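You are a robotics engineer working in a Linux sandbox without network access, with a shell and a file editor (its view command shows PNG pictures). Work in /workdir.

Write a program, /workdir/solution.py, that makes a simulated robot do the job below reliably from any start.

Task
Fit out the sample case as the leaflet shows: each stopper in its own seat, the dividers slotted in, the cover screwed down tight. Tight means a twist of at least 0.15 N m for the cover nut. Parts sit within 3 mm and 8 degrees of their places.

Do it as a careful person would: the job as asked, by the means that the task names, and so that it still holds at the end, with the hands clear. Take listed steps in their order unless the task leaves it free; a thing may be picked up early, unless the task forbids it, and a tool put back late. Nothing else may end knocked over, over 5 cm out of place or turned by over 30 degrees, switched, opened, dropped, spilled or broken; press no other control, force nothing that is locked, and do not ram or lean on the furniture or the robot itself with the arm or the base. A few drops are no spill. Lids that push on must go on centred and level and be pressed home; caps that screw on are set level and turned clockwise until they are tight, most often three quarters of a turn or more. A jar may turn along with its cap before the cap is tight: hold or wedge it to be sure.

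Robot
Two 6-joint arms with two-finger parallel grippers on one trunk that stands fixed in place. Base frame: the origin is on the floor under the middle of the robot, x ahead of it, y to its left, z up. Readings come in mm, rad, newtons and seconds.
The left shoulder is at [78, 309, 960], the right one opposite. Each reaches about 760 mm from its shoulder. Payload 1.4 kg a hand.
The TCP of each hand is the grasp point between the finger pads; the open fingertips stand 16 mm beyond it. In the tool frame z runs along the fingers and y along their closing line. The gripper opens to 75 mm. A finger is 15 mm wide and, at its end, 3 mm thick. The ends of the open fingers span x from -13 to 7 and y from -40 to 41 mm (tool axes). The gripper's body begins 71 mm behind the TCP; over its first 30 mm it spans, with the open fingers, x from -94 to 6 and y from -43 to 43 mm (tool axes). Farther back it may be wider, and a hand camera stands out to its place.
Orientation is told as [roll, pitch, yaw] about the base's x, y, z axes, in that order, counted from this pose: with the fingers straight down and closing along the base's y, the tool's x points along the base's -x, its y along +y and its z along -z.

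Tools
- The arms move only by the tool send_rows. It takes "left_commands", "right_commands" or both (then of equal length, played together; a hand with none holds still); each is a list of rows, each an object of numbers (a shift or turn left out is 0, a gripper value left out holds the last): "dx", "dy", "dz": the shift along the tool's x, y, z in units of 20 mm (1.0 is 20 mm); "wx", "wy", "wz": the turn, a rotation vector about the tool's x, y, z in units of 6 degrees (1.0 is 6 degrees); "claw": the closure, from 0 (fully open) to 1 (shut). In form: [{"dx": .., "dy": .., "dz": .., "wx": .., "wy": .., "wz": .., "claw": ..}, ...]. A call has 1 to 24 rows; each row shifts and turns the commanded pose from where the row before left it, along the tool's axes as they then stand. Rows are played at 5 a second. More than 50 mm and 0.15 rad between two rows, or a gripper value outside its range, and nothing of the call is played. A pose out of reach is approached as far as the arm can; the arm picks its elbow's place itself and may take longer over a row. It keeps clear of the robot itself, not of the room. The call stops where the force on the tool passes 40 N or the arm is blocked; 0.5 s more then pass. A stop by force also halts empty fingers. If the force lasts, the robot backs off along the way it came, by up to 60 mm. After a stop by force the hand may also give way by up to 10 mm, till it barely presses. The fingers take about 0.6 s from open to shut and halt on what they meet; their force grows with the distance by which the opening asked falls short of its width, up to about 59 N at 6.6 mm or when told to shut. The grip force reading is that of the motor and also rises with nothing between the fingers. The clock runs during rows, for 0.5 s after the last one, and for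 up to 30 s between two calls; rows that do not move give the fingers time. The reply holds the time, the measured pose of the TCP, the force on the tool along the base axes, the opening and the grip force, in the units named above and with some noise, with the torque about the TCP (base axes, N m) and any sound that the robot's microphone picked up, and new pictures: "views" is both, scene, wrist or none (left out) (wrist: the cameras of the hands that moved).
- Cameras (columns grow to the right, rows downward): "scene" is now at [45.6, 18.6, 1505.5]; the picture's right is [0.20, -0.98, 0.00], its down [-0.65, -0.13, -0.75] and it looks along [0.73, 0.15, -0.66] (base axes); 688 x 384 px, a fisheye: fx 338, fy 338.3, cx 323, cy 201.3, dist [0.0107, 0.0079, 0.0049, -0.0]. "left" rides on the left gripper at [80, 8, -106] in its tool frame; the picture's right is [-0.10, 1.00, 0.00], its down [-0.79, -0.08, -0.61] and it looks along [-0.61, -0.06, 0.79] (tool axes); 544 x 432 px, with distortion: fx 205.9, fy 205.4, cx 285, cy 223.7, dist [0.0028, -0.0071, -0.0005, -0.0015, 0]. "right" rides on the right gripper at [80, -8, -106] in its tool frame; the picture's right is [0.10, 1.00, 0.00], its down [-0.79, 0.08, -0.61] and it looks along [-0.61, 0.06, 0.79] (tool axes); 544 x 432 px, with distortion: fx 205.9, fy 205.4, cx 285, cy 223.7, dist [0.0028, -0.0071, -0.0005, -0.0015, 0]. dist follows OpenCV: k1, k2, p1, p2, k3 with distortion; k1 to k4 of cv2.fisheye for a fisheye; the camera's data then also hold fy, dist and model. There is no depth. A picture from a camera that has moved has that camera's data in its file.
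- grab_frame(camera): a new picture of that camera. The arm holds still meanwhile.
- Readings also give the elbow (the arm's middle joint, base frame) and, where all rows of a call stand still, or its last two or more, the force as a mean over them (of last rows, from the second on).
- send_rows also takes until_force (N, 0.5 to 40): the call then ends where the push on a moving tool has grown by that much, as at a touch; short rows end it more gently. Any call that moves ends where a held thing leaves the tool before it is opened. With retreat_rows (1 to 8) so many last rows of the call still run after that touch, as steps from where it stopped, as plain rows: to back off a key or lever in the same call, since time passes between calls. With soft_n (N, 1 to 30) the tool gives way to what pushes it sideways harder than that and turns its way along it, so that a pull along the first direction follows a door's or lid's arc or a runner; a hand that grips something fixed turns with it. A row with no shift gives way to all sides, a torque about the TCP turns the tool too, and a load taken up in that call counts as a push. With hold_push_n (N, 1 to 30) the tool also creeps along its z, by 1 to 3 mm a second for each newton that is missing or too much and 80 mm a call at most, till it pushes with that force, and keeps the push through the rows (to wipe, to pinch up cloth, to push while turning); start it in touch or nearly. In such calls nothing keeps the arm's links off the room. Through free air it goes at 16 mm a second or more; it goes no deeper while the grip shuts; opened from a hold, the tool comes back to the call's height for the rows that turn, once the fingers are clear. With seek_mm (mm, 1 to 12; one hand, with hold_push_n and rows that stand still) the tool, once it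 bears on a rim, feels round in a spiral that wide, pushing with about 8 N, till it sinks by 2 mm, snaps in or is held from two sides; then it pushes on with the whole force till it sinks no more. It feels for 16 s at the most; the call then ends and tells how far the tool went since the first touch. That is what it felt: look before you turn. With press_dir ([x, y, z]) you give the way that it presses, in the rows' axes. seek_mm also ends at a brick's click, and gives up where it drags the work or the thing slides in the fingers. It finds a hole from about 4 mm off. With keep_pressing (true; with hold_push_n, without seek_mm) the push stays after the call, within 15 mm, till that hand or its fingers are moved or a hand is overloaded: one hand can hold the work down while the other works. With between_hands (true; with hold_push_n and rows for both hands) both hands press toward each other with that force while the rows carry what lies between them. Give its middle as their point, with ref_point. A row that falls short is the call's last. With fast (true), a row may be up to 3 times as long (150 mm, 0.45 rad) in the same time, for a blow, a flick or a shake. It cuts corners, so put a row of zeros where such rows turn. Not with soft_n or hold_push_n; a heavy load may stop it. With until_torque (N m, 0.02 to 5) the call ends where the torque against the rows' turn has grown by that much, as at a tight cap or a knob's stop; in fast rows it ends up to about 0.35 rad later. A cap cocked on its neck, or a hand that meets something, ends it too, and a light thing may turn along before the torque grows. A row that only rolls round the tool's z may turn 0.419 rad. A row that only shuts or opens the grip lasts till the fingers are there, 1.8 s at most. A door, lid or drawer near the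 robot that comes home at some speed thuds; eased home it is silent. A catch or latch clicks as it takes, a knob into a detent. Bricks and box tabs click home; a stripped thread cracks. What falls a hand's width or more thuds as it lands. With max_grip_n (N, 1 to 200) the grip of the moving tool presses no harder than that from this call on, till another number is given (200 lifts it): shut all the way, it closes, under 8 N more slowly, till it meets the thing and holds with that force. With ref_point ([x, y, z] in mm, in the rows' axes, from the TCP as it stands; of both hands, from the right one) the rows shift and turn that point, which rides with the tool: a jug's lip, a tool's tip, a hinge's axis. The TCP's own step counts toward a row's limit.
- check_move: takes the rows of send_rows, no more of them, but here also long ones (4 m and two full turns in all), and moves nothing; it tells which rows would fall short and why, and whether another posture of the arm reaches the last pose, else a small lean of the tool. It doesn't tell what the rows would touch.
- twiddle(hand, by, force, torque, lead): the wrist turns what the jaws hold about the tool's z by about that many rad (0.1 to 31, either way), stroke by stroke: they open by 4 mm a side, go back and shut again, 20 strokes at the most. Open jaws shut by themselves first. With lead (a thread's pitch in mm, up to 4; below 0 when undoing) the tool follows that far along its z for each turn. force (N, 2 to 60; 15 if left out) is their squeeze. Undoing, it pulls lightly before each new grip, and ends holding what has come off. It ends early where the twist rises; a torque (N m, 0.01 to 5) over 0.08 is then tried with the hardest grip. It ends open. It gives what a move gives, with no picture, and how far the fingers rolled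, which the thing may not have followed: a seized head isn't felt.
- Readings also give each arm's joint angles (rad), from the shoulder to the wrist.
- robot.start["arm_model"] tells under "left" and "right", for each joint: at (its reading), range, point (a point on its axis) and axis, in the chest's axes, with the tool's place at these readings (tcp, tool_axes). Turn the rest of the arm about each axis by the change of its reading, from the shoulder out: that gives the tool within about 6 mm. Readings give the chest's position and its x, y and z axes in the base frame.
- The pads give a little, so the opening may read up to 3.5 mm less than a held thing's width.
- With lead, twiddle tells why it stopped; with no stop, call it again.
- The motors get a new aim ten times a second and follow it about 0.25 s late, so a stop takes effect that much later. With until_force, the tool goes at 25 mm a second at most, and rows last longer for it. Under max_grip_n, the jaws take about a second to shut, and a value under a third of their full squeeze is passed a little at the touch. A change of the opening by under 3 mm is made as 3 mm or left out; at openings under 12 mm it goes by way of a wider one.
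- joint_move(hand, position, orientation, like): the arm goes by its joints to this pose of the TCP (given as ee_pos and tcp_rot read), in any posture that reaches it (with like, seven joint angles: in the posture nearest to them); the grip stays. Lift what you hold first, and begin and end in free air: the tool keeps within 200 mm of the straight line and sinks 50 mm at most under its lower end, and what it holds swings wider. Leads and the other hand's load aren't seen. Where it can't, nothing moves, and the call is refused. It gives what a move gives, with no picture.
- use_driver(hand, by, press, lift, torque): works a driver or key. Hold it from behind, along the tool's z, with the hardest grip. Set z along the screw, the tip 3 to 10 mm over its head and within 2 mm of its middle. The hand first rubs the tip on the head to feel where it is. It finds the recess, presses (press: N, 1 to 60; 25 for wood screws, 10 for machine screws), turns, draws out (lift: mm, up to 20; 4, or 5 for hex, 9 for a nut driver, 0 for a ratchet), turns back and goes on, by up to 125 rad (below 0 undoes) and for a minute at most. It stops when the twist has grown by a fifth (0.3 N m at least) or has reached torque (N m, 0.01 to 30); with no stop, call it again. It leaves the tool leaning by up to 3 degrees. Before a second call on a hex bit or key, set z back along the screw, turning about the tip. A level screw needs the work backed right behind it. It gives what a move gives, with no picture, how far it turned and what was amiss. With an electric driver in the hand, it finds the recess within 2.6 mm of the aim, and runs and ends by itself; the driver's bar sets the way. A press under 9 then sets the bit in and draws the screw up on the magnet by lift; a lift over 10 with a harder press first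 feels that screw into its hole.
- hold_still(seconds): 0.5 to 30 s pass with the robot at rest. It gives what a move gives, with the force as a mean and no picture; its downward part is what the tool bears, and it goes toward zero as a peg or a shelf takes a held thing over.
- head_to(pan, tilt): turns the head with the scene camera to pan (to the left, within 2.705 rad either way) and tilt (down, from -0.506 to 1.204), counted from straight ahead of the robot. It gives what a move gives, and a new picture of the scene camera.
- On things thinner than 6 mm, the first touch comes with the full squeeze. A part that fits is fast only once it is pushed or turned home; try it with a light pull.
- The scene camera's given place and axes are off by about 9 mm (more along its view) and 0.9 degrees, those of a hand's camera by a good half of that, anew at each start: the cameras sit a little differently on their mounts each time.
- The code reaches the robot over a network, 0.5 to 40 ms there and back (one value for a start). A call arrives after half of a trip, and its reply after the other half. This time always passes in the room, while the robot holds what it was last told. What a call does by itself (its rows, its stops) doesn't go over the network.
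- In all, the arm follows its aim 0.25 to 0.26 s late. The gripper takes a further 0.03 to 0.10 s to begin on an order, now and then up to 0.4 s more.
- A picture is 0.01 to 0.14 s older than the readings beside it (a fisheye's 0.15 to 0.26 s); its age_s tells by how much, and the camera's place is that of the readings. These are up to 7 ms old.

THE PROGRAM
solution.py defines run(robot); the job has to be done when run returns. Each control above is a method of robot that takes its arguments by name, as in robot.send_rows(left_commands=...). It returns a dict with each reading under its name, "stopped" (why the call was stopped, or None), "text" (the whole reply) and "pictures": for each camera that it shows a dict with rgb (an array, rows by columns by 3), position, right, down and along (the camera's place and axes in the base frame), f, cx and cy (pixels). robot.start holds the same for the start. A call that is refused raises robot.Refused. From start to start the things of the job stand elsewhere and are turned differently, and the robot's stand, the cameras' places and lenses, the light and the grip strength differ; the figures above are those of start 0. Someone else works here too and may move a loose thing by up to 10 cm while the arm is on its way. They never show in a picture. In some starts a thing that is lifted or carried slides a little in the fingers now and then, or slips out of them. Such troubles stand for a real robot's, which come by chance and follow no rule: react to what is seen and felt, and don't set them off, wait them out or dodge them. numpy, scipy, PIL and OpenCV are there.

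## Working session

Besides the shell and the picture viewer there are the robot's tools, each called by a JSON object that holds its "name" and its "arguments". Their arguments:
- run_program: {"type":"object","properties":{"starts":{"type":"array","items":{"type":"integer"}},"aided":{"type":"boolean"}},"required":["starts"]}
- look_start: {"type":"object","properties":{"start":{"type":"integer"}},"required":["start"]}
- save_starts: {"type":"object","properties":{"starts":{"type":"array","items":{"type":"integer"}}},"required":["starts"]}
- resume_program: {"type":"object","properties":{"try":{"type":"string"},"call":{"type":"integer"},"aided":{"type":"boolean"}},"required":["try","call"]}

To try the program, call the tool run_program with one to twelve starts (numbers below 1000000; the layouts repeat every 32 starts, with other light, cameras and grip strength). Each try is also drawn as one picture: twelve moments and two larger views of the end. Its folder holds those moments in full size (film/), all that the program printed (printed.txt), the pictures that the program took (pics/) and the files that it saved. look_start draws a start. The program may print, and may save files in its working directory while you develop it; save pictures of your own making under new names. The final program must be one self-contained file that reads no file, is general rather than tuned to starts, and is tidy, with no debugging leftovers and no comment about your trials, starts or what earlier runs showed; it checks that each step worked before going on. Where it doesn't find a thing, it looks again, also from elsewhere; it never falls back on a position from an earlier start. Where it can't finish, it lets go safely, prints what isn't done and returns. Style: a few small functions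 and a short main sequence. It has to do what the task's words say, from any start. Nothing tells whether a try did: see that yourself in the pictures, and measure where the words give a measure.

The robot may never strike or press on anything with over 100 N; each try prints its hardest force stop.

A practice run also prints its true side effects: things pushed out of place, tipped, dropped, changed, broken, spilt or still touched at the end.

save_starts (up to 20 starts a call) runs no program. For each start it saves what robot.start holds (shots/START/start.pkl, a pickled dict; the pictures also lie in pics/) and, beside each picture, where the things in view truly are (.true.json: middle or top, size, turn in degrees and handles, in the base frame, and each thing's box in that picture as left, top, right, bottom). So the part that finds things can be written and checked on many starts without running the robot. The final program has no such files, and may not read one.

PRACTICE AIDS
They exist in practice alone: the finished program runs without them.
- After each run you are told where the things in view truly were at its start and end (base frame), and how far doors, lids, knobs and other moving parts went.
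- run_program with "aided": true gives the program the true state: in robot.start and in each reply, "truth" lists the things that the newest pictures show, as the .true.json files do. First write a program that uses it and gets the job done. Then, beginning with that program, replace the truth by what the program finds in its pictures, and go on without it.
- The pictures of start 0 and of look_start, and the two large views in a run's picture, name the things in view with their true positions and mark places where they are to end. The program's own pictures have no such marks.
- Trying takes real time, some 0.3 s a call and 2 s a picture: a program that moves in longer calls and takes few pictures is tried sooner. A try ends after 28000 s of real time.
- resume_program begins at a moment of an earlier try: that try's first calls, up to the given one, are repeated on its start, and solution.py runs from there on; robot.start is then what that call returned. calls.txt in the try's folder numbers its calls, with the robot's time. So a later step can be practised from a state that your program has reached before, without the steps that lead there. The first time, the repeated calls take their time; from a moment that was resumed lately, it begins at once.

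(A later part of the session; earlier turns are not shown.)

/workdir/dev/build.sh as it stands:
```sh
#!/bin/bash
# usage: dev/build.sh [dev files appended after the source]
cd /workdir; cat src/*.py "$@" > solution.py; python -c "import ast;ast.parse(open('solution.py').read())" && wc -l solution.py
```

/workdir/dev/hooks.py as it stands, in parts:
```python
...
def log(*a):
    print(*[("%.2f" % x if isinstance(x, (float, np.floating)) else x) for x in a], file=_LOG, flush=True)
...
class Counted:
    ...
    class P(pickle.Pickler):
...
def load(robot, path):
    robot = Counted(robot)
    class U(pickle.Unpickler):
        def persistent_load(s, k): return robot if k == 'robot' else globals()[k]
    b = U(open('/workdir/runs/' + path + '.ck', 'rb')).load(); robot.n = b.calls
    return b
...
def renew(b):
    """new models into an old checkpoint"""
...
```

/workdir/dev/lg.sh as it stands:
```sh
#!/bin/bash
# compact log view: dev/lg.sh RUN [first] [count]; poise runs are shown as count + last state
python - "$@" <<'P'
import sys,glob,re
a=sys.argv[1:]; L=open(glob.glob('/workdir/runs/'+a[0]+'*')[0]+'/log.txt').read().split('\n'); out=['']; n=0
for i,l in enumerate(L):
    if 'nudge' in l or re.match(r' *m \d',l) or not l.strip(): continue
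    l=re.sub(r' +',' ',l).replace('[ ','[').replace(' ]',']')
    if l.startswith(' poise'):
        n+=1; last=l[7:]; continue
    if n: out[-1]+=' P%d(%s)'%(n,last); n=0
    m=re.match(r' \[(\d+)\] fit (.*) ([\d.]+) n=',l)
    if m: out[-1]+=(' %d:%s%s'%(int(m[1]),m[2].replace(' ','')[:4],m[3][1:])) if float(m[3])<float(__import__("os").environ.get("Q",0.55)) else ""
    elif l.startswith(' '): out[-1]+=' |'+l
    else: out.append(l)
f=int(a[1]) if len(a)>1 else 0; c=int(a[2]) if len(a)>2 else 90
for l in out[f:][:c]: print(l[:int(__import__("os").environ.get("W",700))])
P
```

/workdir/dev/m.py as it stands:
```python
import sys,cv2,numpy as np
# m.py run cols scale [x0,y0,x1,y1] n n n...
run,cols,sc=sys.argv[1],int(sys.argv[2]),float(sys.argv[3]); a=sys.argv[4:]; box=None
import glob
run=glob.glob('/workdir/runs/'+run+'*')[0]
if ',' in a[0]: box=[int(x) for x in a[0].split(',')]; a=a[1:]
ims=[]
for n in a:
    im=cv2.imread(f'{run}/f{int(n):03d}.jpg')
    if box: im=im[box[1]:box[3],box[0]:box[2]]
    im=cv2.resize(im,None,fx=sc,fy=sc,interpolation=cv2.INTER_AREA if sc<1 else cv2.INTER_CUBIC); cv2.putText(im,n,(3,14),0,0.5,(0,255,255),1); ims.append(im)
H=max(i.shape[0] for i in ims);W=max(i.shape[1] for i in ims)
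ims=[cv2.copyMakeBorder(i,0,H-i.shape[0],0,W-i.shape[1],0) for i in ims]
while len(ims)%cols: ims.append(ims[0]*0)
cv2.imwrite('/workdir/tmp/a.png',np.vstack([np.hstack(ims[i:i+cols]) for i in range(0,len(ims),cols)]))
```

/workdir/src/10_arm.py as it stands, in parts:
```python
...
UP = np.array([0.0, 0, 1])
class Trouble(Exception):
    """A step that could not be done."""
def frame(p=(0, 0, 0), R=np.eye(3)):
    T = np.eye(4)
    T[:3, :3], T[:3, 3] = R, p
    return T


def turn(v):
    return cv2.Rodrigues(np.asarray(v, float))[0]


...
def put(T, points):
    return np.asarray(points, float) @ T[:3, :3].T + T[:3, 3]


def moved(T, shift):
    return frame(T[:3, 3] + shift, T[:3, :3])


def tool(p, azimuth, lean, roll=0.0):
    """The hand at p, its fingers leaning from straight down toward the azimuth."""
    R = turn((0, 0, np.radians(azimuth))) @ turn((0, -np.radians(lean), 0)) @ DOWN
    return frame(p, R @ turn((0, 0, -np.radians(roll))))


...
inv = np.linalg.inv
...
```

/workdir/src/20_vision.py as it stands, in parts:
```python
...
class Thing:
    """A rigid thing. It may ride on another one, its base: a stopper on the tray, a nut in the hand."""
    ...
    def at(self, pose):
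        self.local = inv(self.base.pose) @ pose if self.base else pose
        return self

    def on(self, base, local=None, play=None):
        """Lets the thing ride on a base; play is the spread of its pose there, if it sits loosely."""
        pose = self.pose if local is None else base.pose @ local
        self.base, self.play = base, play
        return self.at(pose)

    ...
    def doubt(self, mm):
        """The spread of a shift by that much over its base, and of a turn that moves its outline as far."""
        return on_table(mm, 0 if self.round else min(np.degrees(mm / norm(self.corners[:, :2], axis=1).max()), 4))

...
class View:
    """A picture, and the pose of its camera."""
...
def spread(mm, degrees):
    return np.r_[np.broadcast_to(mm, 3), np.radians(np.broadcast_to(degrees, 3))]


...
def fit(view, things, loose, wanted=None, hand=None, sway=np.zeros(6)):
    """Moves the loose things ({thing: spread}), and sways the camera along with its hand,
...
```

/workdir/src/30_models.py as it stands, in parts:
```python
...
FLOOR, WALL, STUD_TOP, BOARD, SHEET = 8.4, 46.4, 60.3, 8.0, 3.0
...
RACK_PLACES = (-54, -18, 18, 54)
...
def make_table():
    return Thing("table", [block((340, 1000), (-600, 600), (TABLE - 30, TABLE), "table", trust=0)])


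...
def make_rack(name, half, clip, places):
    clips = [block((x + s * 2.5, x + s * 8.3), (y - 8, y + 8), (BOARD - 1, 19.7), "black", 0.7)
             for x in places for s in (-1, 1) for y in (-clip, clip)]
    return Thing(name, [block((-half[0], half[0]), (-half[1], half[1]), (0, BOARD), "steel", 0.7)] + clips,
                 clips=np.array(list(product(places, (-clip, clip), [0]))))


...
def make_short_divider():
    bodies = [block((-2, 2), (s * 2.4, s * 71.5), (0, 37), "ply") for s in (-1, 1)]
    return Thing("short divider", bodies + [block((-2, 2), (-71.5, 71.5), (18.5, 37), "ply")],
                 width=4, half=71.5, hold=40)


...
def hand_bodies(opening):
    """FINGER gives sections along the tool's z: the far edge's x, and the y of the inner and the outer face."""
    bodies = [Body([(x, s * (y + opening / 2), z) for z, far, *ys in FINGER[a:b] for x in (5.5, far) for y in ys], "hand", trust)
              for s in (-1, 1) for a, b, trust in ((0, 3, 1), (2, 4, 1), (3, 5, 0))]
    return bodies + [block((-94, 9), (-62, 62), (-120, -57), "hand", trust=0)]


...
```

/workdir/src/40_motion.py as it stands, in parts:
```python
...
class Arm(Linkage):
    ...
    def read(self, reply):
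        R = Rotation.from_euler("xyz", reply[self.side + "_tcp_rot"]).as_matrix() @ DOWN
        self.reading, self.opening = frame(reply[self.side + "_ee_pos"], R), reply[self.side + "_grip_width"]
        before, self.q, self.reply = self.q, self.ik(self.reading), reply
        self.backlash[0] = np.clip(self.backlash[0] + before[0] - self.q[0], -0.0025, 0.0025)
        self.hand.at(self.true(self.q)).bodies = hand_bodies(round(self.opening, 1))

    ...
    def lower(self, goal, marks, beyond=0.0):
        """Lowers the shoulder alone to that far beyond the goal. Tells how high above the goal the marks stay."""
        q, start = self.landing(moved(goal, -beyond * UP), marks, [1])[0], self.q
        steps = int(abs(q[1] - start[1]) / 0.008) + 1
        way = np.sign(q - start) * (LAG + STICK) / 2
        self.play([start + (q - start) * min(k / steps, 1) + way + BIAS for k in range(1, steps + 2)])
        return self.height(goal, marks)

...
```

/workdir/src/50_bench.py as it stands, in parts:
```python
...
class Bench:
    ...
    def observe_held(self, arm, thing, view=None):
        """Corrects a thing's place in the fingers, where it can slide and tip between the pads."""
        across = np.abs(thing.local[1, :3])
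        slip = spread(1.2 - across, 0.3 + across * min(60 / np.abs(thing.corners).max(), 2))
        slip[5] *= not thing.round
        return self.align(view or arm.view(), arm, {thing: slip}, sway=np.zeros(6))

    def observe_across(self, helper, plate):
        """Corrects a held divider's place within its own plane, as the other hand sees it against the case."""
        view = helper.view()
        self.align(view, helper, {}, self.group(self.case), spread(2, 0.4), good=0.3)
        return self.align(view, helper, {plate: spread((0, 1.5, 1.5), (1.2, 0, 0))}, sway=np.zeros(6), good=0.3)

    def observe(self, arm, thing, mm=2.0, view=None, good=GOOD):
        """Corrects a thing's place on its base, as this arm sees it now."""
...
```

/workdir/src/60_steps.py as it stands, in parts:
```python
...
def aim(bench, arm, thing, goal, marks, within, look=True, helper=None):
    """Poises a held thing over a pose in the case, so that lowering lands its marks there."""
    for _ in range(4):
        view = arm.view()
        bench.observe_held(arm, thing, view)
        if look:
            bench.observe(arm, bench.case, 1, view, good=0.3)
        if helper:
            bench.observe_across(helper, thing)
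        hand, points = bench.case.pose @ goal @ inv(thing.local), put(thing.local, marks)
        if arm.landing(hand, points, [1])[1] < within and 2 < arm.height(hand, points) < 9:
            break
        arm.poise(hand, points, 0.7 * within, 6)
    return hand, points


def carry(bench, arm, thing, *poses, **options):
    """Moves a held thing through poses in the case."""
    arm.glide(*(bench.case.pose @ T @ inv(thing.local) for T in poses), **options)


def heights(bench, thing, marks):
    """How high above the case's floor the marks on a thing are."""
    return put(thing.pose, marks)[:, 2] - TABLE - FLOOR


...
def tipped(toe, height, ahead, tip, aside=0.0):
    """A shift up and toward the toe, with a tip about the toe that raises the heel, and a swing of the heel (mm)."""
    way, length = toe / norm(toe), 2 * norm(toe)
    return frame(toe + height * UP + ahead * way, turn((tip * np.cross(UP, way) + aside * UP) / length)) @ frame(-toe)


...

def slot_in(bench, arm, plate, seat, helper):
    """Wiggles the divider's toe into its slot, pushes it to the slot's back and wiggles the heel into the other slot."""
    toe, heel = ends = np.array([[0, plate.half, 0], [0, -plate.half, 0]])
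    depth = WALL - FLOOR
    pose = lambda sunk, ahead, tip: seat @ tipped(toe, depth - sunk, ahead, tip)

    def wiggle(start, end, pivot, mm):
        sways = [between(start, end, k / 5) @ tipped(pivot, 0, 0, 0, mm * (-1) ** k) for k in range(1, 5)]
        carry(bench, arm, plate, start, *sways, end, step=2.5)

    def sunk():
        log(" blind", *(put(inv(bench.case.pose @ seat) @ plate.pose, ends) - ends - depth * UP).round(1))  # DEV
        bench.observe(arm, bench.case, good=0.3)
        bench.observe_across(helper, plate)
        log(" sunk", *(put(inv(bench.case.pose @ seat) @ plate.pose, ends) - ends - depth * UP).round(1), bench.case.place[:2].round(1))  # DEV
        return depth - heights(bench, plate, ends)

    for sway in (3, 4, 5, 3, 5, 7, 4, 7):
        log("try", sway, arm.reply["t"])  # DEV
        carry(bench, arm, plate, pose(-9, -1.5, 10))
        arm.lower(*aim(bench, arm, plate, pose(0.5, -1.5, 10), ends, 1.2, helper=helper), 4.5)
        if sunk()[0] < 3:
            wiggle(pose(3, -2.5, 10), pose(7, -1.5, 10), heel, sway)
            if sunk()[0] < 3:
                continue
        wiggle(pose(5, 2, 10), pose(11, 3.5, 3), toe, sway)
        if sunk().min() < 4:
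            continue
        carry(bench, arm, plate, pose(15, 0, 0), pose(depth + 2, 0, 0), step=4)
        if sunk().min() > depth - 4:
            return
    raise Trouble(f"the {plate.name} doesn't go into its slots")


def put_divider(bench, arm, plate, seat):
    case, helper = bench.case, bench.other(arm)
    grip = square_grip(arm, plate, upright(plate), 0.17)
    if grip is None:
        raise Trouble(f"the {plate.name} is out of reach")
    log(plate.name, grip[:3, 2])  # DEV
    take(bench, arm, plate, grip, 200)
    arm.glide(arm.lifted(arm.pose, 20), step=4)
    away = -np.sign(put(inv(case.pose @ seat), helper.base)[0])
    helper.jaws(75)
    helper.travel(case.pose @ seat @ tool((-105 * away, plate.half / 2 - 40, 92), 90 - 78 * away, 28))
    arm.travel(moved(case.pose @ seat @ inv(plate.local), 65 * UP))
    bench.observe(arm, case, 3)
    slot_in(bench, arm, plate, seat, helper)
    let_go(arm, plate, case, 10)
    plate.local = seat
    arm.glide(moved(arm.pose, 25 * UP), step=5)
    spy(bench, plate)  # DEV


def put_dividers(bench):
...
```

```bash
cd /workdir && python - <<'P'
p='src/60_steps.py'; s=open(p).read()
a=s.index('def slot_in('); b=s.index('def put_divider(')
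s=s[:a]+'''def slot_in(bench, arm, plate, seat, helper):
    """Sets the divider's toe into its slot, pushes it to the slot's back and sweeps the heel into the other slot."""
    toe, heel = ends = np.array([[0, plate.half, 0], [0, -plate.half, 0]])
    depth = WALL - FLOOR
    pose = lambda sunk, ahead, tip: seat @ tipped(toe, depth - sunk, ahead, tip)
    sunk = lambda: depth - heights(bench, plate, ends)
    ahead = lambda: put(inv(bench.case.pose @ seat), plate.place)[1]
    state = lambda tag: log(" " + tag, *(put(inv(bench.case.pose @ seat) @ plate.pose, ends) - ends - depth * UP).round(1))  # DEV

    def sweep(goal, pivot, done, push=0.0):
        for aside in (0, 4, -4, 7, -7, 0):
            if done():
                return True
            carry(bench, arm, plate, goal @ tipped(pivot, 0, 0, 0, aside), step=2.5, push=push)
            state("s")  # DEV
        return done()

    def seen_sunk():
        bench.observe(arm, bench.case, good=0.3)
        bench.observe_across(helper, plate)
        state("SEEN"); log(" ", bench.case.place[:2].round(1))  # DEV
        return sunk().min()

    for _ in range(8):
        log("try", arm.reply["t"])  # DEV
        carry(bench, arm, plate, pose(-9, -1.5, 10))
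        arm.lower(*aim(bench, arm, plate, pose(0.5, -1.5, 10), ends, 1.0, helper=helper), 4.5)
        state("low")  # DEV
        if sweep(pose(6, -4, 10), heel, lambda: sunk()[0] > 3) \\
                and (log(" A") or sweep(pose(5, 3, 10), heel, lambda: ahead() > -0.7)) \\
                and (log(" B") or sweep(pose(8, 3, 6), toe, lambda: sunk()[1] > 3.5, 1.2)) and seen_sunk() > 2.5:
            carry(bench, arm, plate, pose(14, 0, 0), pose(depth + 2, 0, 0), step=4)
            if seen_sunk() > depth - 4:
                return
    raise Trouble(f"the {plate.name} doesn't go into its slots")


'''+s[b:]
s=s.replace('''    for _ in range(4):
        view = arm.view()
        bench.observe_held(arm, thing, view)
        if look:
            bench.observe(arm, bench.case, 1, view, good=0.3)
        if helper:
''','''    for turn_ in range(4):
        view = arm.view()
        bench.observe_held(arm, thing, view)
        if look:
            bench.observe(arm, bench.case, 1, view, good=0.3)
        if helper and not turn_:
''')
s=s.replace("tool((-105 * away, plate.half / 2 - 40, 92), 90 - 78 * away, 28)","tool(((0.85 * plate.half - 240) * away, plate.half / 2 - 40, 92), 90 - 78 * away, 28)")
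open(p,'w').write(s)
P
cat > dev/x8.py <<'P'
_slot=slot_in
def slot_in(b,arm,plate,seat,helper):
    for k in range(2):
        _slot(b,arm,plate,seat,helper); log('IN')
        if k<1: carry(b,arm,plate,moved(seat,55*UP),step=5)
def main(robot):
    b=renew(load(robot,'018_start0/drawn'))
    for a in b.arms: a.hand.bodies=hand_bodies(round(a.opening,1))
    try: put_dividers(b)
    except Trouble as e: log(e)
P
dev/build.sh dev/hooks.py dev/x8.py
```

```text
1468 solution.py
```

{"name": "resume_program", "arguments": {"try": "018_start0", "call": 171, "aided": true}}

```text
start 0: the program ran to its end; ended at 663 s after 368 calls; force stops 0; side effects: show cross is still touched; picture: runs/036_start0/film.png
truly, at the start (base frame, mm): sample case middle [582.0, 12.0, 770.0], turned -90.0 degrees; long wine cork middle [457.0, -399.0, 760.0], turned -95.0 degrees; natural wine cork middle [470.0, -246.0, 760.0], turned -95.0 degrees; fat sparkling cork middle [452.0, -450.0, 763.0], turned -95.0 degrees; dark granule cork middle [465.0, -297.0, 759.0], turned -95.0 degrees; short wine cork middle [461.0, -348.0, 759.0], turned -95.0 degrees; plastic-top stopper middle [533.0, -354.0, 764.0], turned -95.0 degrees; wood-top stopper middle [524.0, -456.0, 765.0], turned -95.0 degrees; jar bung middle [542.0, -253.0, 760.0], turned -95.0 degrees; metal-top stopper middle [537.0, -303.0, 764.0], turned -95.0 degrees; tapered flask cork middle [528.0, -405.0, 764.0], turned -95.0 degrees; long divider middle [705.0, -27.0, 766.0], turned -88.0 degrees; short divider middle [642.0, -307.0, 766.0], turned -118.0 degrees; short divider middle [673.0, -324.0, 766.0], turned -118.0 degrees; short divider middle [705.0, -341.0, 766.0], turned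 -118.0 degrees; short divider middle [737.0, -358.0, 766.0], turned -118.0 degrees
truly, at the end (base frame, mm): sample case middle [396.0, 83.0, 770.0], turned -101.0 degrees; long wine cork middle [457.0, -399.0, 760.0], turned -95.0 degrees; natural wine cork middle [470.0, -246.0, 760.0], turned -95.0 degrees; fat sparkling cork middle [452.0, -450.0, 763.0], turned -95.0 degrees; dark granule cork middle [465.0, -297.0, 759.0], turned -95.0 degrees; short wine cork middle [461.0, -348.0, 759.0], turned -95.0 degrees; plastic-top stopper middle [533.0, -354.0, 764.0], turned -95.0 degrees; wood-top stopper middle [524.0, -456.0, 765.0], turned -95.0 degrees; jar bung middle [542.0, -253.0, 760.0], turned -95.0 degrees; metal-top stopper middle [537.0, -303.0, 764.0], turned -95.0 degrees; tapered flask cork middle [528.0, -405.0, 764.0], turned -95.0 degrees; long divider middle [397.0, 83.0, 766.0], turned -101.0 degrees; short divider middle [431.0, -97.0, 800.0], turned 177.0 degrees; short divider middle [391.0, 53.0, 766.0], turned 169.0 degrees; short divider middle [403.0, 112.0, 766.0], turned 168.0 degrees; short divider middle [414.0, 171.0, 766.0], turned 169.0 degrees
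```

```bash
cd /workdir; Q=0.4 W=900 dev/lg.sh 036
```

```text
 | rack [704.24 -15.04 740.] 2.70 [-0.01 0.04 8.] [-0.98 0. 180.] | true [705. -27. 766.] -88.00
hook left 68.19 [-0.34 0.73 -0.59] 42 [-62.59 -13.21 0.] P1(0.63 1.26 h 25.1) 3:long.00 | off [-1.7 0.11 3.8] 4:long.00 | off [-2.7 4.32 -8.81] | rack [694.36 -17.92 740.] 22.43 [0.01 1.55 8.] [-5.64 0. 179.91] | true [693. -29. 766.] -68.00
long divider [-0.04 0.69 -0.72] P16(0.92 1.05 h -2.1) P5(0.25 1.33 h 1.0) | gripped 3.10 [-0.49 0.33 -0.5]
try 302.20 P5(0.64 0.86 h 5.3) | low [1.4 -2.5 -4.4] [2.5 -2.4 2.3] | A | s [0.3 1. -8.] [0.9 1.2 3.2] | B | s [0.5 1.1 -13.4] [1.1 1.3 -3.] | s [-0.3 1. -15.2] [1.8 1.1 -5.4] | SEEN [-0.7 0.9 -15.8] [1.1 1. -6.1] | [437.9 6.7] | SEEN [1.1 0.4 -37.2] [-0. 0.5 -36.] | [437.3 7.1]
IN
try 320.50 P3(0.10 0.41 h 5.5) | low [1.2 -1.7 -4.5] [1.7 -1.6 5.1] | A | s [-1.2 1.2 -2.8] [-0.4 1.3 6.] | B | s [0.8 1.7 -8.9] [1.3 1.8 -1.6] | s [-0.5 1.8 -9.6] [2.1 1.8 -3.5] | s [1.8 1.6 -11.5] [0.5 1.7 -4.1] | SEEN [-0.2 1.3 -2.9] [-0.1 1.4 -5.3] | [436.9 5.2] 38:long.06 | SEEN [-0.6 1.7 -2.] [0.5 3.8 -37.2] | [436.7 3.8]
try 334.40 P5(0.65 0.27 h 5.8) | low [1.5 -1.8 -5.8] [0.5 -1.6 6.2] | A | s [-0.2 -0.5 -9.] [2.3 -0.3 2.1] | B | s [0.3 -0.4 -12.] [1.7 -0.1 -0.9] | s [-0.4 0. -16.6] [1.5 0.2 -6.9] | SEEN [-0.9 0.1 -15.1] [0.9 0.2 -7.9] | [438.3 5.2] | SEEN [0.1 1.2 -37.3] [0.1 1.2 -37.3] | [437.6 6.]
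IN | true [443. -4. 766.] -92.00 | off home -19.09 [-10.92 -4.87 0.]
fork 0 [689.62 -319.04 740.] -26.86 P2(0.58 1.64 h 22.0) | turned [690.8 -325.8 740.] -27.45 3.50 [0. -0.91 0.] 58:shor.33 | dragged 21 [692.62 -321.7 740.] -57.11 [689.62 -319.04 740.] -58.86
short divider [0.04 0.67 -0.74] P11(0.68 0.77 h -0.2) P3(0.63 0.77 h -0.0) P4(0.28 0.48 h -1.0) | gripped 3.30 [4.48 1.73 2.79]
try 427.80 P4(0.65 0.55 h 7.8) | low [0.4 -1.8 -2.6] [0.6 -1.4 8.] | s [-0.8 -1.8 -5.3] [-1.4 -1.5 4.6] | A | s [-1.6 -0.9 -4.3] [-1. -0.6 5.3] | s [-1.5 -1. -8.5] [2. -0.5 2.5] | s [-0.3 1.7 -0.1] [-2.8 2.1 10.1] | B | s [0.2 7.2 -3.] [-0.8 7.3 2.3] | s [-0.9 7.7 -2.9] [1.6 7.7 0.2] | s [-0.8 7.6 -3.4] [-5.4 7.7 1.1] | s [-2.2 5.6 -3.2] [3.5 5.7 -1.4] | s [-1.8 9.5 -3.7] [-8.8 9.8 1.] | s [-2.9 9.1 -3.] [-3.8 9.2 -0.9]
try 454.10 P5(0.67 0.84 h 6.6) P2(0.61 0.85 h 7.0) | low [0.2 -2.2 -3.1] [0.3 -2. 5.7] | A | s [-1.3 -1.5 -3.] [-1. -1.1 6.8] | s [-1.4 -1.1 -9.3] [2.5 -0.7 1.3] | s [0.5 -0.3 -3.4] [-2. 0.2 8.4] | B | s [1.3 0.2 -14.9] [1. 0.5 -5.7] | SEEN [-0.3 -0.8 -14.6] [0.1 -0.5 -5.4] | [440.7 3.7] | SEEN [-1.1 0. -37.3] [-0.6 0. -36.9] | [439.3 4.7]
IN
try 477.10 P3(0.30 0.99 h 5.5) | low [0.3 -1.4 -0.2] [0.2 -1.2 7.3] | s [-1.8 -3.5 -1.6] [-1.2 -3.3 7.3] | s [-5.7 -5.4 -6.1] [-1.9 -5. 3.9] | A | s [-6.2 -3.9 -5.2] [-3.1 -3.4 5.8] | s [-6.6 -3.9 -6.8] [-2.1 -3.3 4.5] | s [-2.1 0.4 1.3] [-4.1 0.7 10.7] | B | s [0.3 -0. -9.3] [0.3 0.2 -1.1] | s [-1.6 0.1 -13.4] [0.8 0.3 -6.4] | SEEN [-2.5 -0.9 -13.1] [0.4 -0.7 -6.2] | [441. 3.9] | SEEN [-1.7 -0. -37.1] [-0.3 -0. -36.3] | [441.4 3.8]
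IN | true [450. 86. 766.] 177.00
short divider [0. 0.62 -0.79] P2(0.82 1.08 h -0.2) | gripped 3.10 [1.04 -2.04 0.27]
try 522.40 P7(0.12 0.65 h 7.4) | low [0.7 -1.7 -3.4] [0.6 -1.3 6.9] | A | s [-0.7 -0.3 -5.6] [0. 0.1 4.7] | B | s [1. -0.1 -12.] [1.2 0.1 -3.2] | s [-0.3 -0.3 -14.3] [1.4 -0.1 -6.7] | SEEN [-1.1 -0.4 -13.9] [0.7 -0.3 -7.5] | [443. 3.6] | SEEN [-0.7 0.3 -36.6] [-0.4 0.3 -36.1] | [442.9 3.7]
IN
try 544.00 P3(0.65 0.65 h 4.4) | low [-0.2 -1.8 -4.1] [0.3 -1.3 7.2] | A | s [-0.8 -1. -7.] [-0.3 -0.7 3.2] | s [-1.7 -0.1 -7.7] [1.7 0.3 3.5] | B | s [0.3 -0.3 -8.1] [2.7 0. 0.2] | s [-0.8 -0.2 -5.8] [2.9 0. 0.8] | s [0.7 -0.2 -13.6] [-0.6 0.1 -5.1] | SEEN [0.7 -0.2 -12.8] [-0.4 -0. -5.6] | [443.7 4.] | SEEN [-0.2 0.8 -36.5] [-0.9 0.8 -37.1] | [442.7 3.9]
IN | true [448. 26. 766.] 177.00
short divider [0. 0.5 -0.87] P2(0.57 0.21 h 0.0) | gripped 3.10 [0.58 -0.27 -0.23]
try 585.60 P2(0.35 0.92 h 6.7) P3(0.58 0.76 h 6.6) | low [0.9 -1.6 -7.1] [0.6 -1.1 4.3] | A | s [-1.1 -1.1 -8.9] [-0.5 -0.7 2.] | s [-1.2 0.6 -10.2] [2. 1. 0.8] | B | s [0.1 0.7 -8.5] [2. 1. 0.2] | s [-0.8 0.8 -7.] [2.5 1. 0.] | s [0.6 0.3 -12.5] [-0.5 0.5 -4.2] | SEEN [0.6 0.2 -10.8] [-0.4 0.4 -3.8] | [444.5 3.9] | SEEN [0. 0.6 -37.2] [-0.6 0.6 -36.6] | [444.2 3.7]
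IN
try 608.50 P4(0.36 0.45 h 5.6) | low [0.5 -1.3 -6.2] [0.6 -0.8 5.4] | A | s [-0.5 -0. -6.] [-0.4 0.4 4.6] | B | s [0.7 0.2 -14.4] [1. 0.4 -6.2] | SEEN [0.1 -0.3 -14.3] [0.5 -0.1 -7.3] | [444.9 3.4] | SEEN [-0.2 0.4 -37.2] [0. 0.4 -37.1] | [444.2 3.9]
IN | true [445. -34. 766.] 177.00
fork 0 [692.98 -317.94 740.] -57.63 P2(1.10 1.19 h 17.4) | turned [692.67 -317.93 740.] -57.52 3.30 [0. 1.05 0.] | dragged 19 [696.17 -318.29 740.] -31.17 [689.62 -319.04 740.] -26.86
short divider [0. 0.59 -0.81] P2(0.50 0.82 h -0.5) | gripped 3.10 [0.27 -0.19 0.53] 185:case.04 186:case.05 187:case.02 188:case.19 189:case.04 190:case.18 191:case.02 192:case.18
the case isn't where it was
```

```bash
cd /workdir; tail -32 runs/036*/calls.txt | cut -c1-60 | tr '\n' ';'; ls runs/036*/film | head -20; python dev/m.py 036 3 0.4 170 174 176 180 184 185
```

```text
508 625.8 s grab_frame;509 627.0 s send_rows;510 627.8 s joint_move;511 631.5 s send_rows;512 631.5 s grab_frame;513 632.8 s send_rows;514 634.3 s send_rows;515 636.1 s send_rows;516 636.1 s grab_frame;517 641.6 s send_rows;518 643.3 s send_rows;519 644.0 s send_rows;520 644.9 s send_rows;521 646.2 s send_rows;522 646.2 s grab_frame;523 647.1 s send_rows;524 647.8 s joint_move;525 649.4 s send_rows;526 649.4 s grab_frame;527 650.8 s send_rows;528 650.8 s grab_frame;529 652.1 s send_rows;530 652.2 s grab_frame;531 653.2 s send_rows;532 653.9 s send_rows;533 655.9 s send_rows;534 656.6 s send_rows;535 657.3 s joint_move;536 658.8 s send_rows;537 659.6 s joint_move;538 663.1 s send_rows;539 663.1 s grab_frame;00_232s.png
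01_256s.png
02_275s.png
03_306s.png
04_340s.png
05_372s.png
06_438s.png
07_487s.png
08_528s.png
09_565s.png
10_626s.png
11_663s.png
```

View /workdir/runs/036_start0/film.png

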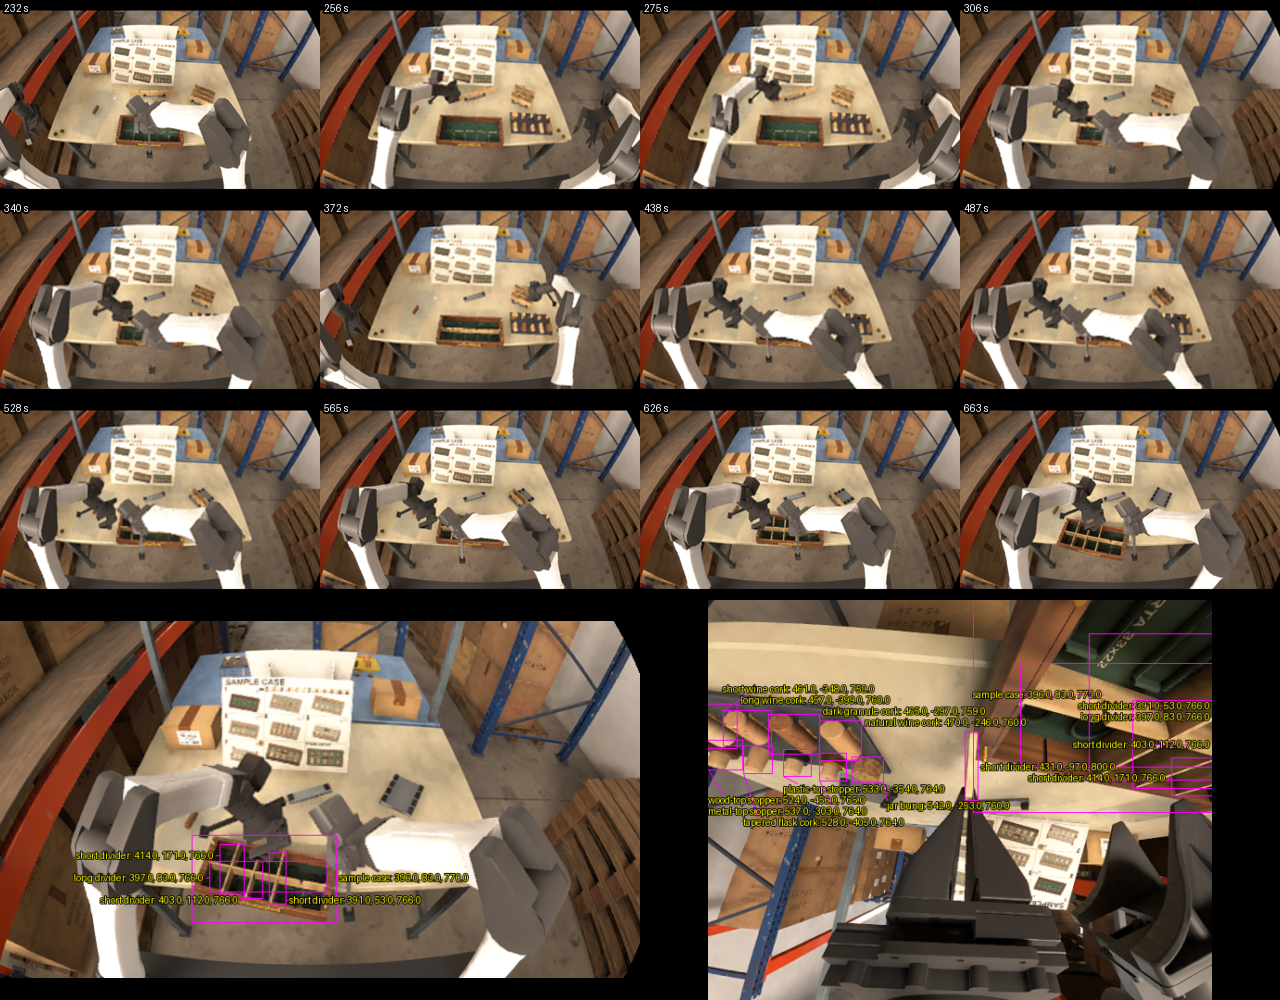

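```bash
cd /workdir && python dev/m.py 036 3 0.62 250,100,850,750 179 180 181 183 184 185; grep -n -E '\[1(7[5-9]|8[0-5])\]|gripped|dragged' runs/036*/log.txt | tail -14 | cut -c1-120; tail -9 runs/036*/calls.txt | head -1; ls runs/036*
```

```text
562: gripped 3.10 [ 0.58 -0.27 -0.23]
661:  [175] fit case 0.71 n=380
663:  [176] fit case 0.79 n=267
665:  [177] fit short divi 0.50 n=23
667:  [178] fit short divi 0.50 n=23
674:  [179] fit short rack 0.66 n=353
679:  [180] fit short rack 0.66 n=308
682:  [181] fit short rack 0.67 n=349
683: dragged 19 [ 696.17 -318.29  740.  ] -31.17 [ 689.62 -319.04  740.  ] -26.86
686:  [182] fit short rack 0.63 n=348
688:  [183] fit short rack 0.75 n=337
693:  [184] fit short rack 0.72 n=316
694: gripped 3.10 [ 0.27 -0.19  0.53]
696:  [185] fit case 0.04 n=361
531 653.2 s send_rows
calls.txt
d021.pkl
d024.pkl
d052.pkl
d054.pkl
d056.pkl
d058.pkl
d060.pkl
d062.pkl
d064.pkl
d066.pkl
d069.pkl
d074.pkl
d077.pkl
d084.pkl
d097.pkl
d106.pkl
d108.pkl
d110.pkl
d113.pkl
d141.pkl
d147.pkl
d152.pkl
d155.pkl
d163.pkl
d165.pkl
d170.pkl
d178.pkl
d186.pkl
d192.pkl
f001.jpg
f002.jpg
f003.jpg
f004.jpg
f005.jpg
f006.jpg
f007.jpg
f008.jpg
f009.jpg
f010.jpg
f011.jpg
f012.jpg
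f013.jpg
f014.jpg
f015.jpg
f016.jpg
f017.jpg
f018.jpg
f019.jpg
f020.jpg
f021.jpg
f022.jpg
f023.jpg
f024.jpg
f025.jpg
f026.jpg
f027.jpg
f028.jpg
f029.jpg
f030.jpg
f031.jpg
f032.jpg
f033.jpg
f034.jpg
f035.jpg
f036.jpg
f037.jpg
f038.jpg
f039.jpg
f040.jpg
f041.jpg
f042.jpg
f043.jpg
f044.jpg
f045.jpg
f046.jpg
f047.jpg
f048.jpg
f049.jpg
f050.jpg
f051.jpg
f052.jpg
f053.jpg
f054.jpg
f055.jpg
f056.jpg
f057.jpg
f058.jpg
f059.jpg
f060.jpg
f061.jpg
f062.jpg
f063.jpg
f064.jpg
f065.jpg
f066.jpg
f067.jpg
f068.jpg
f069.jpg
f070.jpg
f071.jpg
f072.jpg
f073.jpg
f074.jpg
f075.jpg
f076.jpg
f077.jpg
f078.jpg
f079.jpg
f080.jpg
f081.jpg
f082.jpg
f083.jpg
f084.jpg
f085.jpg
f086.jpg
f087.jpg
f088.jpg
f089.jpg
f090.jpg
f091.jpg
f092.jpg
f093.jpg
f094.jpg
f095.jpg
f096.jpg
f097.jpg
f098.jpg
f099.jpg
f100.jpg
f101.jpg
f102.jpg
f103.jpg
f104.jpg
f105.jpg
f106.jpg
f107.jpg
f108.jpg
f109.jpg
f110.jpg
f111.jpg
f112.jpg
f113.jpg
f114.jpg
f115.jpg
f116.jpg
f117.jpg
f118.jpg
f119.jpg
f120.jpg
f121.jpg
f122.jpg
f123.jpg
f124.jpg
f125.jpg
f126.jpg
f127.jpg
f128.jpg
f129.jpg
f130.jpg
f131.jpg
f132.jpg
f133.jpg
f134.jpg
f135.jpg
f136.jpg
f137.jpg
f138.jpg
f139.jpg
f140.jpg
f141.jpg
f142.jpg
f143.jpg
f144.jpg
f145.jpg
f146.jpg
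f147.jpg
f148.jpg
f149.jpg
f150.jpg
f151.jpg
f152.jpg
f153.jpg
f154.jpg
f155.jpg
f156.jpg
f157.jpg
f158.jpg
f159.jpg
f160.jpg
f161.jpg
f162.jpg
f163.jpg
f164.jpg
f165.jpg
f166.jpg
f167.jpg
f168.jpg
f169.jpg
f170.jpg
f171.jpg
f172.jpg
f173.jpg
f174.jpg
f175.jpg
f176.jpg
f177.jpg
f178.jpg
f179.jpg
f180.jpg
f181.jpg
f182.jpg
f183.jpg
f184.jpg
f185.jpg
f186.jpg
f187.jpg
f188.jpg
f189.jpg
f190.jpg
f191.jpg
f192.jpg
film
film.png
log.txt
pics
printed.txt
solution.py
```

View /workdir/tmp/a.png

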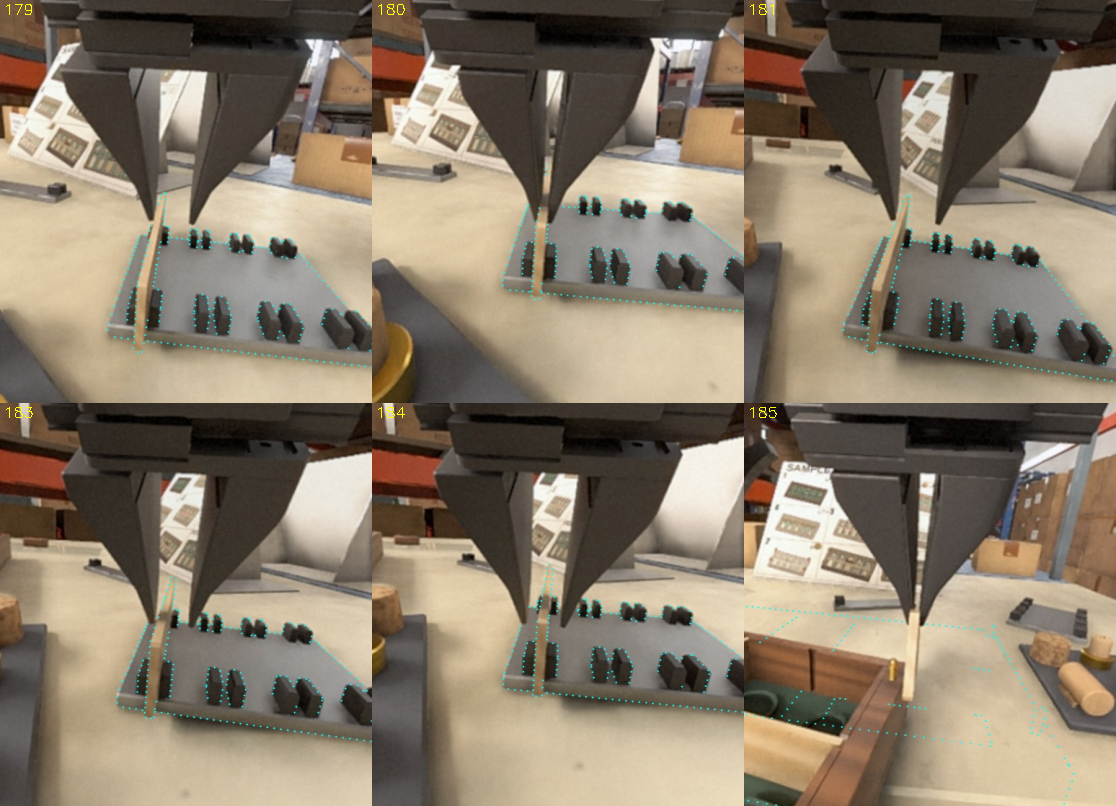

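```bash
cd /workdir && cat dev/dv.py; cat > dev/e8.py <<'P'
exec(open('/workdir/dev/dv.py').read())
d=pickle.load(open('/workdir/runs/036_start0/d186.pkl','rb'))
v=View(d['pic'],d['cam']); P={}
for n,b,l,p in d['things']: P.setdefault(n,[]).append((b,l,p))
rack=make_rack("short rack",(72,55),45,RACK_PLACES).at(P['short rack'][0][2]); T=[make_table(),rack]
print(rack.place,rack.yaw); print(fit(v,T,{rack:rack.doubt(6)}),rack.place,rack.yaw)
hand=Thing('hand',hand_bodies(3.1)).at(P['hand'][1][2]); b,l,p=P['short divider'][0]; pl=make_short_divider().on(hand,l)
print(pl.place, hand.place)
grip=frame(inv(l)[:3,3]+inv(l)[:3,2]*8)
for a in range(0,70,6):
    pl.local=l@grip@frame(R=turn((-np.radians(a),0,0)))@inv(grip); v.pose=d['cam']
    print(a,pl.place.round(),end=' '); 
    import io,contextlib
    with contextlib.redirect_stdout(io.StringIO()): m=fit(v,T+[hand,pl],{pl:spread((0.2,1.5,1.5),(2,0.3,0.3))})
    print('%.2f'%m,int(pl.seen))
P
python dev/e8.py
```

```text
import glob,pickle,sys,time
import numpy as np
np.set_printoptions(suppress=True,precision=2,linewidth=200)
for f in sorted(glob.glob('/workdir/src/*.py')): exec(compile(open(f).read(),f,'exec'))
def draw(view,things,wanted,k=2,box=None,gamma=0.8,flip=True):
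    im=cv2.resize((255*(view.rgb[:,:,::-1]/255)**gamma).astype(np.uint8),None,fx=k,fy=k,interpolation=cv2.INTER_CUBIC)
    P=view.outlines(things,wanted,3.0)[0]
    for u in view.pixels(P): cv2.circle(im,tuple(np.int32((u+.5)*k*16-8)),int(14),(255,255,0),-1,cv2.LINE_AA,4)
    if box: im=im[int(box[1]*k):int(box[3]*k),int(box[0]*k):int(box[2]*k)]
    return im[::-1,::-1].copy() if flip else im
def sheet(ims,cols,out='/workdir/tmp/a.png'):
    H=max(i.shape[0] for i in ims);W=max(i.shape[1] for i in ims)
    ims=[cv2.copyMakeBorder(i,0,H-i.shape[0],0,W-i.shape[1],0) for i in ims]
    while len(ims)%cols: ims.append(ims[0]*0)
    cv2.imwrite(out,np.vstack([np.hstack(ims[i:i+cols]) for i in range(0,len(ims),cols)]))
def log(*a): pass
def show(*a): pass
def dump(*a): pass
[ 696.4  -318.17  740.  ] -31.059358796548356
0.7850669415280577 [ 692.69 -314.75  740.  ] -31.25474285667362
[441.04 -88.99 810.02] [391.53 -87.11 849.31]
0 [441. -89. 810.] 0.10 46
6 [437. -89. 806.] 0.13 44
12 [433. -89. 801.] 0.18 50
18 [429. -89. 798.] 0.17 49
24 [424. -89. 795.] 0.16 45
30 [419. -88. 792.] 0.22 46
36 [413. -88. 790.] 0.19 48
42 [408. -88. 788.] 0.20 56
48 [402. -88. 788.] 0.19 66
54 [396. -88. 787.] 0.17 72
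60 [390. -88. 788.] 0.15 76
66 [384. -87. 788.] 0.09 78
```

```bash
cd /workdir && for d in runs/011_start*; do echo $d $(stat -c %y $d/log.txt $d/printed.txt $d/film.png 2>/dev/null | cut -c12-19) $(tail -1 $d/calls.txt | cut -c1-30) $(ls $d/pics | wc -l); done; stat -c %y runs/010_start*/film.png | cut -c12-19; nproc
```

```text
runs/011_start1 21:13:16 00:00:00 14 23.4 s send_rows 14
runs/011_start11 21:12:55 00:00:00 14 24.0 s send_rows 14
runs/011_start14 21:12:35 00:00:00 14 23.7 s send_rows 14
runs/011_start18 21:13:12 00:00:00 14 23.7 s send_rows 14
runs/011_start19 21:13:15 00:00:00 14 23.1 s send_rows 14
runs/011_start22 21:12:35 00:00:00 14 24.1 s send_rows 14
runs/011_start23 21:13:16 00:00:00 14 23.4 s send_rows 14
runs/011_start27 21:12:36 00:00:00 14 24.1 s send_rows 14
runs/011_start3 21:12:35 00:00:00 14 23.1 s send_rows 14
runs/011_start30 21:12:55 00:00:00 14 23.9 s send_rows 14
runs/011_start6 21:12:52 00:00:00 14 23.9 s send_rows 14
runs/011_start7 21:12:55 00:00:00 14 23.6 s send_rows 14
00:00:00
00:00:00
2
```

```bash
cd /workdir && grep -l 'yaw' runs/02*/log.txt; for r in 022 023; do grep -vE 'nudge|poise|fit|^ +m ' runs/$r*/log.txt | sed 's/  */ /g' | tail -42 | cut -c1-70 | paste -sd'|' ; echo; done; grep -h -i -E 'nut|twist|tight' runs/02[1-3]*/printed.txt | head
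```

```text
runs/021_start0/log.txt
runs/022_start0/log.txt
runs/023_start0/log.txt
 yaw 0.9 0.00 None| nut 6.36 case [440.55 9.35] -2.18|0 grip 24.90 8.10 527.10| yaw 0.6 0.04 None| nut 5.83 case [440.14 9.39] -2.27|1 grip 24.20 15.00 551.30| yaw 0.5 0.04 None| nut 5.43 case [440.9 9.44] -2.40|2 grip 24.60 8.50 573.10| yaw 0.6 0.05 None| nut 4.87 case [440.97 9.26] -2.56|3 grip 24.60 12.30 594.90|CRASH ^^| File "solution.py", line 637, in follow| self.play(commands + commands[-1:], **options)| ~~~~~~~~~^^^^^^^^^^^^^^^^^^^^^^^^^^^^^^^^^^^^^| File "solution.py", line 628, in play| self.send(rows, **options)| ~~~~~~~~~^^^^^^^^^^^^^^^^^| File "solution.py", line 614, in send| raise Trouble(f"the {self.side} arm was stopped: {why}")|<run_path>.Trouble: the left arm was stopped: stopped in row 18 (left |

 yaw 0.7 0.06 [ 2.2 -1.1 -2. ] None| yaw 0.8 0.13 [ 4.3 -4. -0.6] None| yaw 0.7 0.13 [ 0.9 -1.6 -2.1] None| yaw 1.0 0.17 [ 0.3 -2. -3.2] None| yaw 0.7 0.12 [-0.4 -4.1 -3.2] None| yaw 0.4 0.09 [-4.3 -5.9 -3.2] None| nut 4.77 case [449.28 9.92] -4.65| nut 4.29 case [448.66 8.62] -4.56|2 grip 24.20 14.90 680.40|SAVED g2 call 480 t 680.40| yaw 0.8 0.06 [ 0.6 1.6 -1.9] None| yaw 0.6 0.05 [ 1.7 0.4 -2.2] None| yaw 0.3 0.07 [ 2.3 -0.9 -2.1] None| yaw 0.8 0.12 [ 3.9 -4.9 0. ] None| yaw 1.1 0.09 [ 0.3 -0.8 -2.2] None| yaw 1.0 0.12 [ 0.9 -2.2 -3.1] None| yaw 1.1 0.16 [-0.1 -1.7 -3.7] None| yaw 0.7 0.04 [-1.4 -2.1 -3.8] None| nut 4.68 case [448.29 9.67] -4.80| nut 4.30 case [448.32 8.19] -4.63|3 grip 24.20 14.60 710.30|SAVED g3 call 501 t 710.30| yaw 0.7 0.02 [ 0.3 1.6 -1.9] None| yaw 0.6 0.04 [-0.4 0.4 -2.5] None| yaw 0.8 0.11 [ 2.1 0.3 -2.5] None| yaw 0.9 0.10 [ 3.1 -3.2 -0.8] None| yaw 0.8 0.10 [ 2.1 -0.5 -2.5] None| yaw 1.0 0.16 [ 1.9 -1.3 -3.1] None| yaw 0.9 0.11 [ 0.8 -0.9 -4.1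] None| yaw 0.3 0.05 [ 0.3 -0.6 -4.6] None| nut 4.67 case [448.05 9.44] -4.95| nut 4.51 case [452. 8.33] -5.90|4 grip 24.20 14.80 737.70|SAVED g4 call 520 t 737.70| yaw 0.4 0.07 [ 0. 1.4 -1.9] None| yaw 0.6 0.05 [ 2.4 0.7 -2.3] None| yaw 0.6 0.05 [ 9.1 -4.1 0.1] None|the left arm was stopped: stopped in row 5 (left hand): the held thing| nut 6.63 case [448.84 3.65] -3.66| nut 4.11 case [444.55 12.89] -2.75|5 grip 24.40 7.10 764.90|SAVED g5 call 539 t 764.90
```

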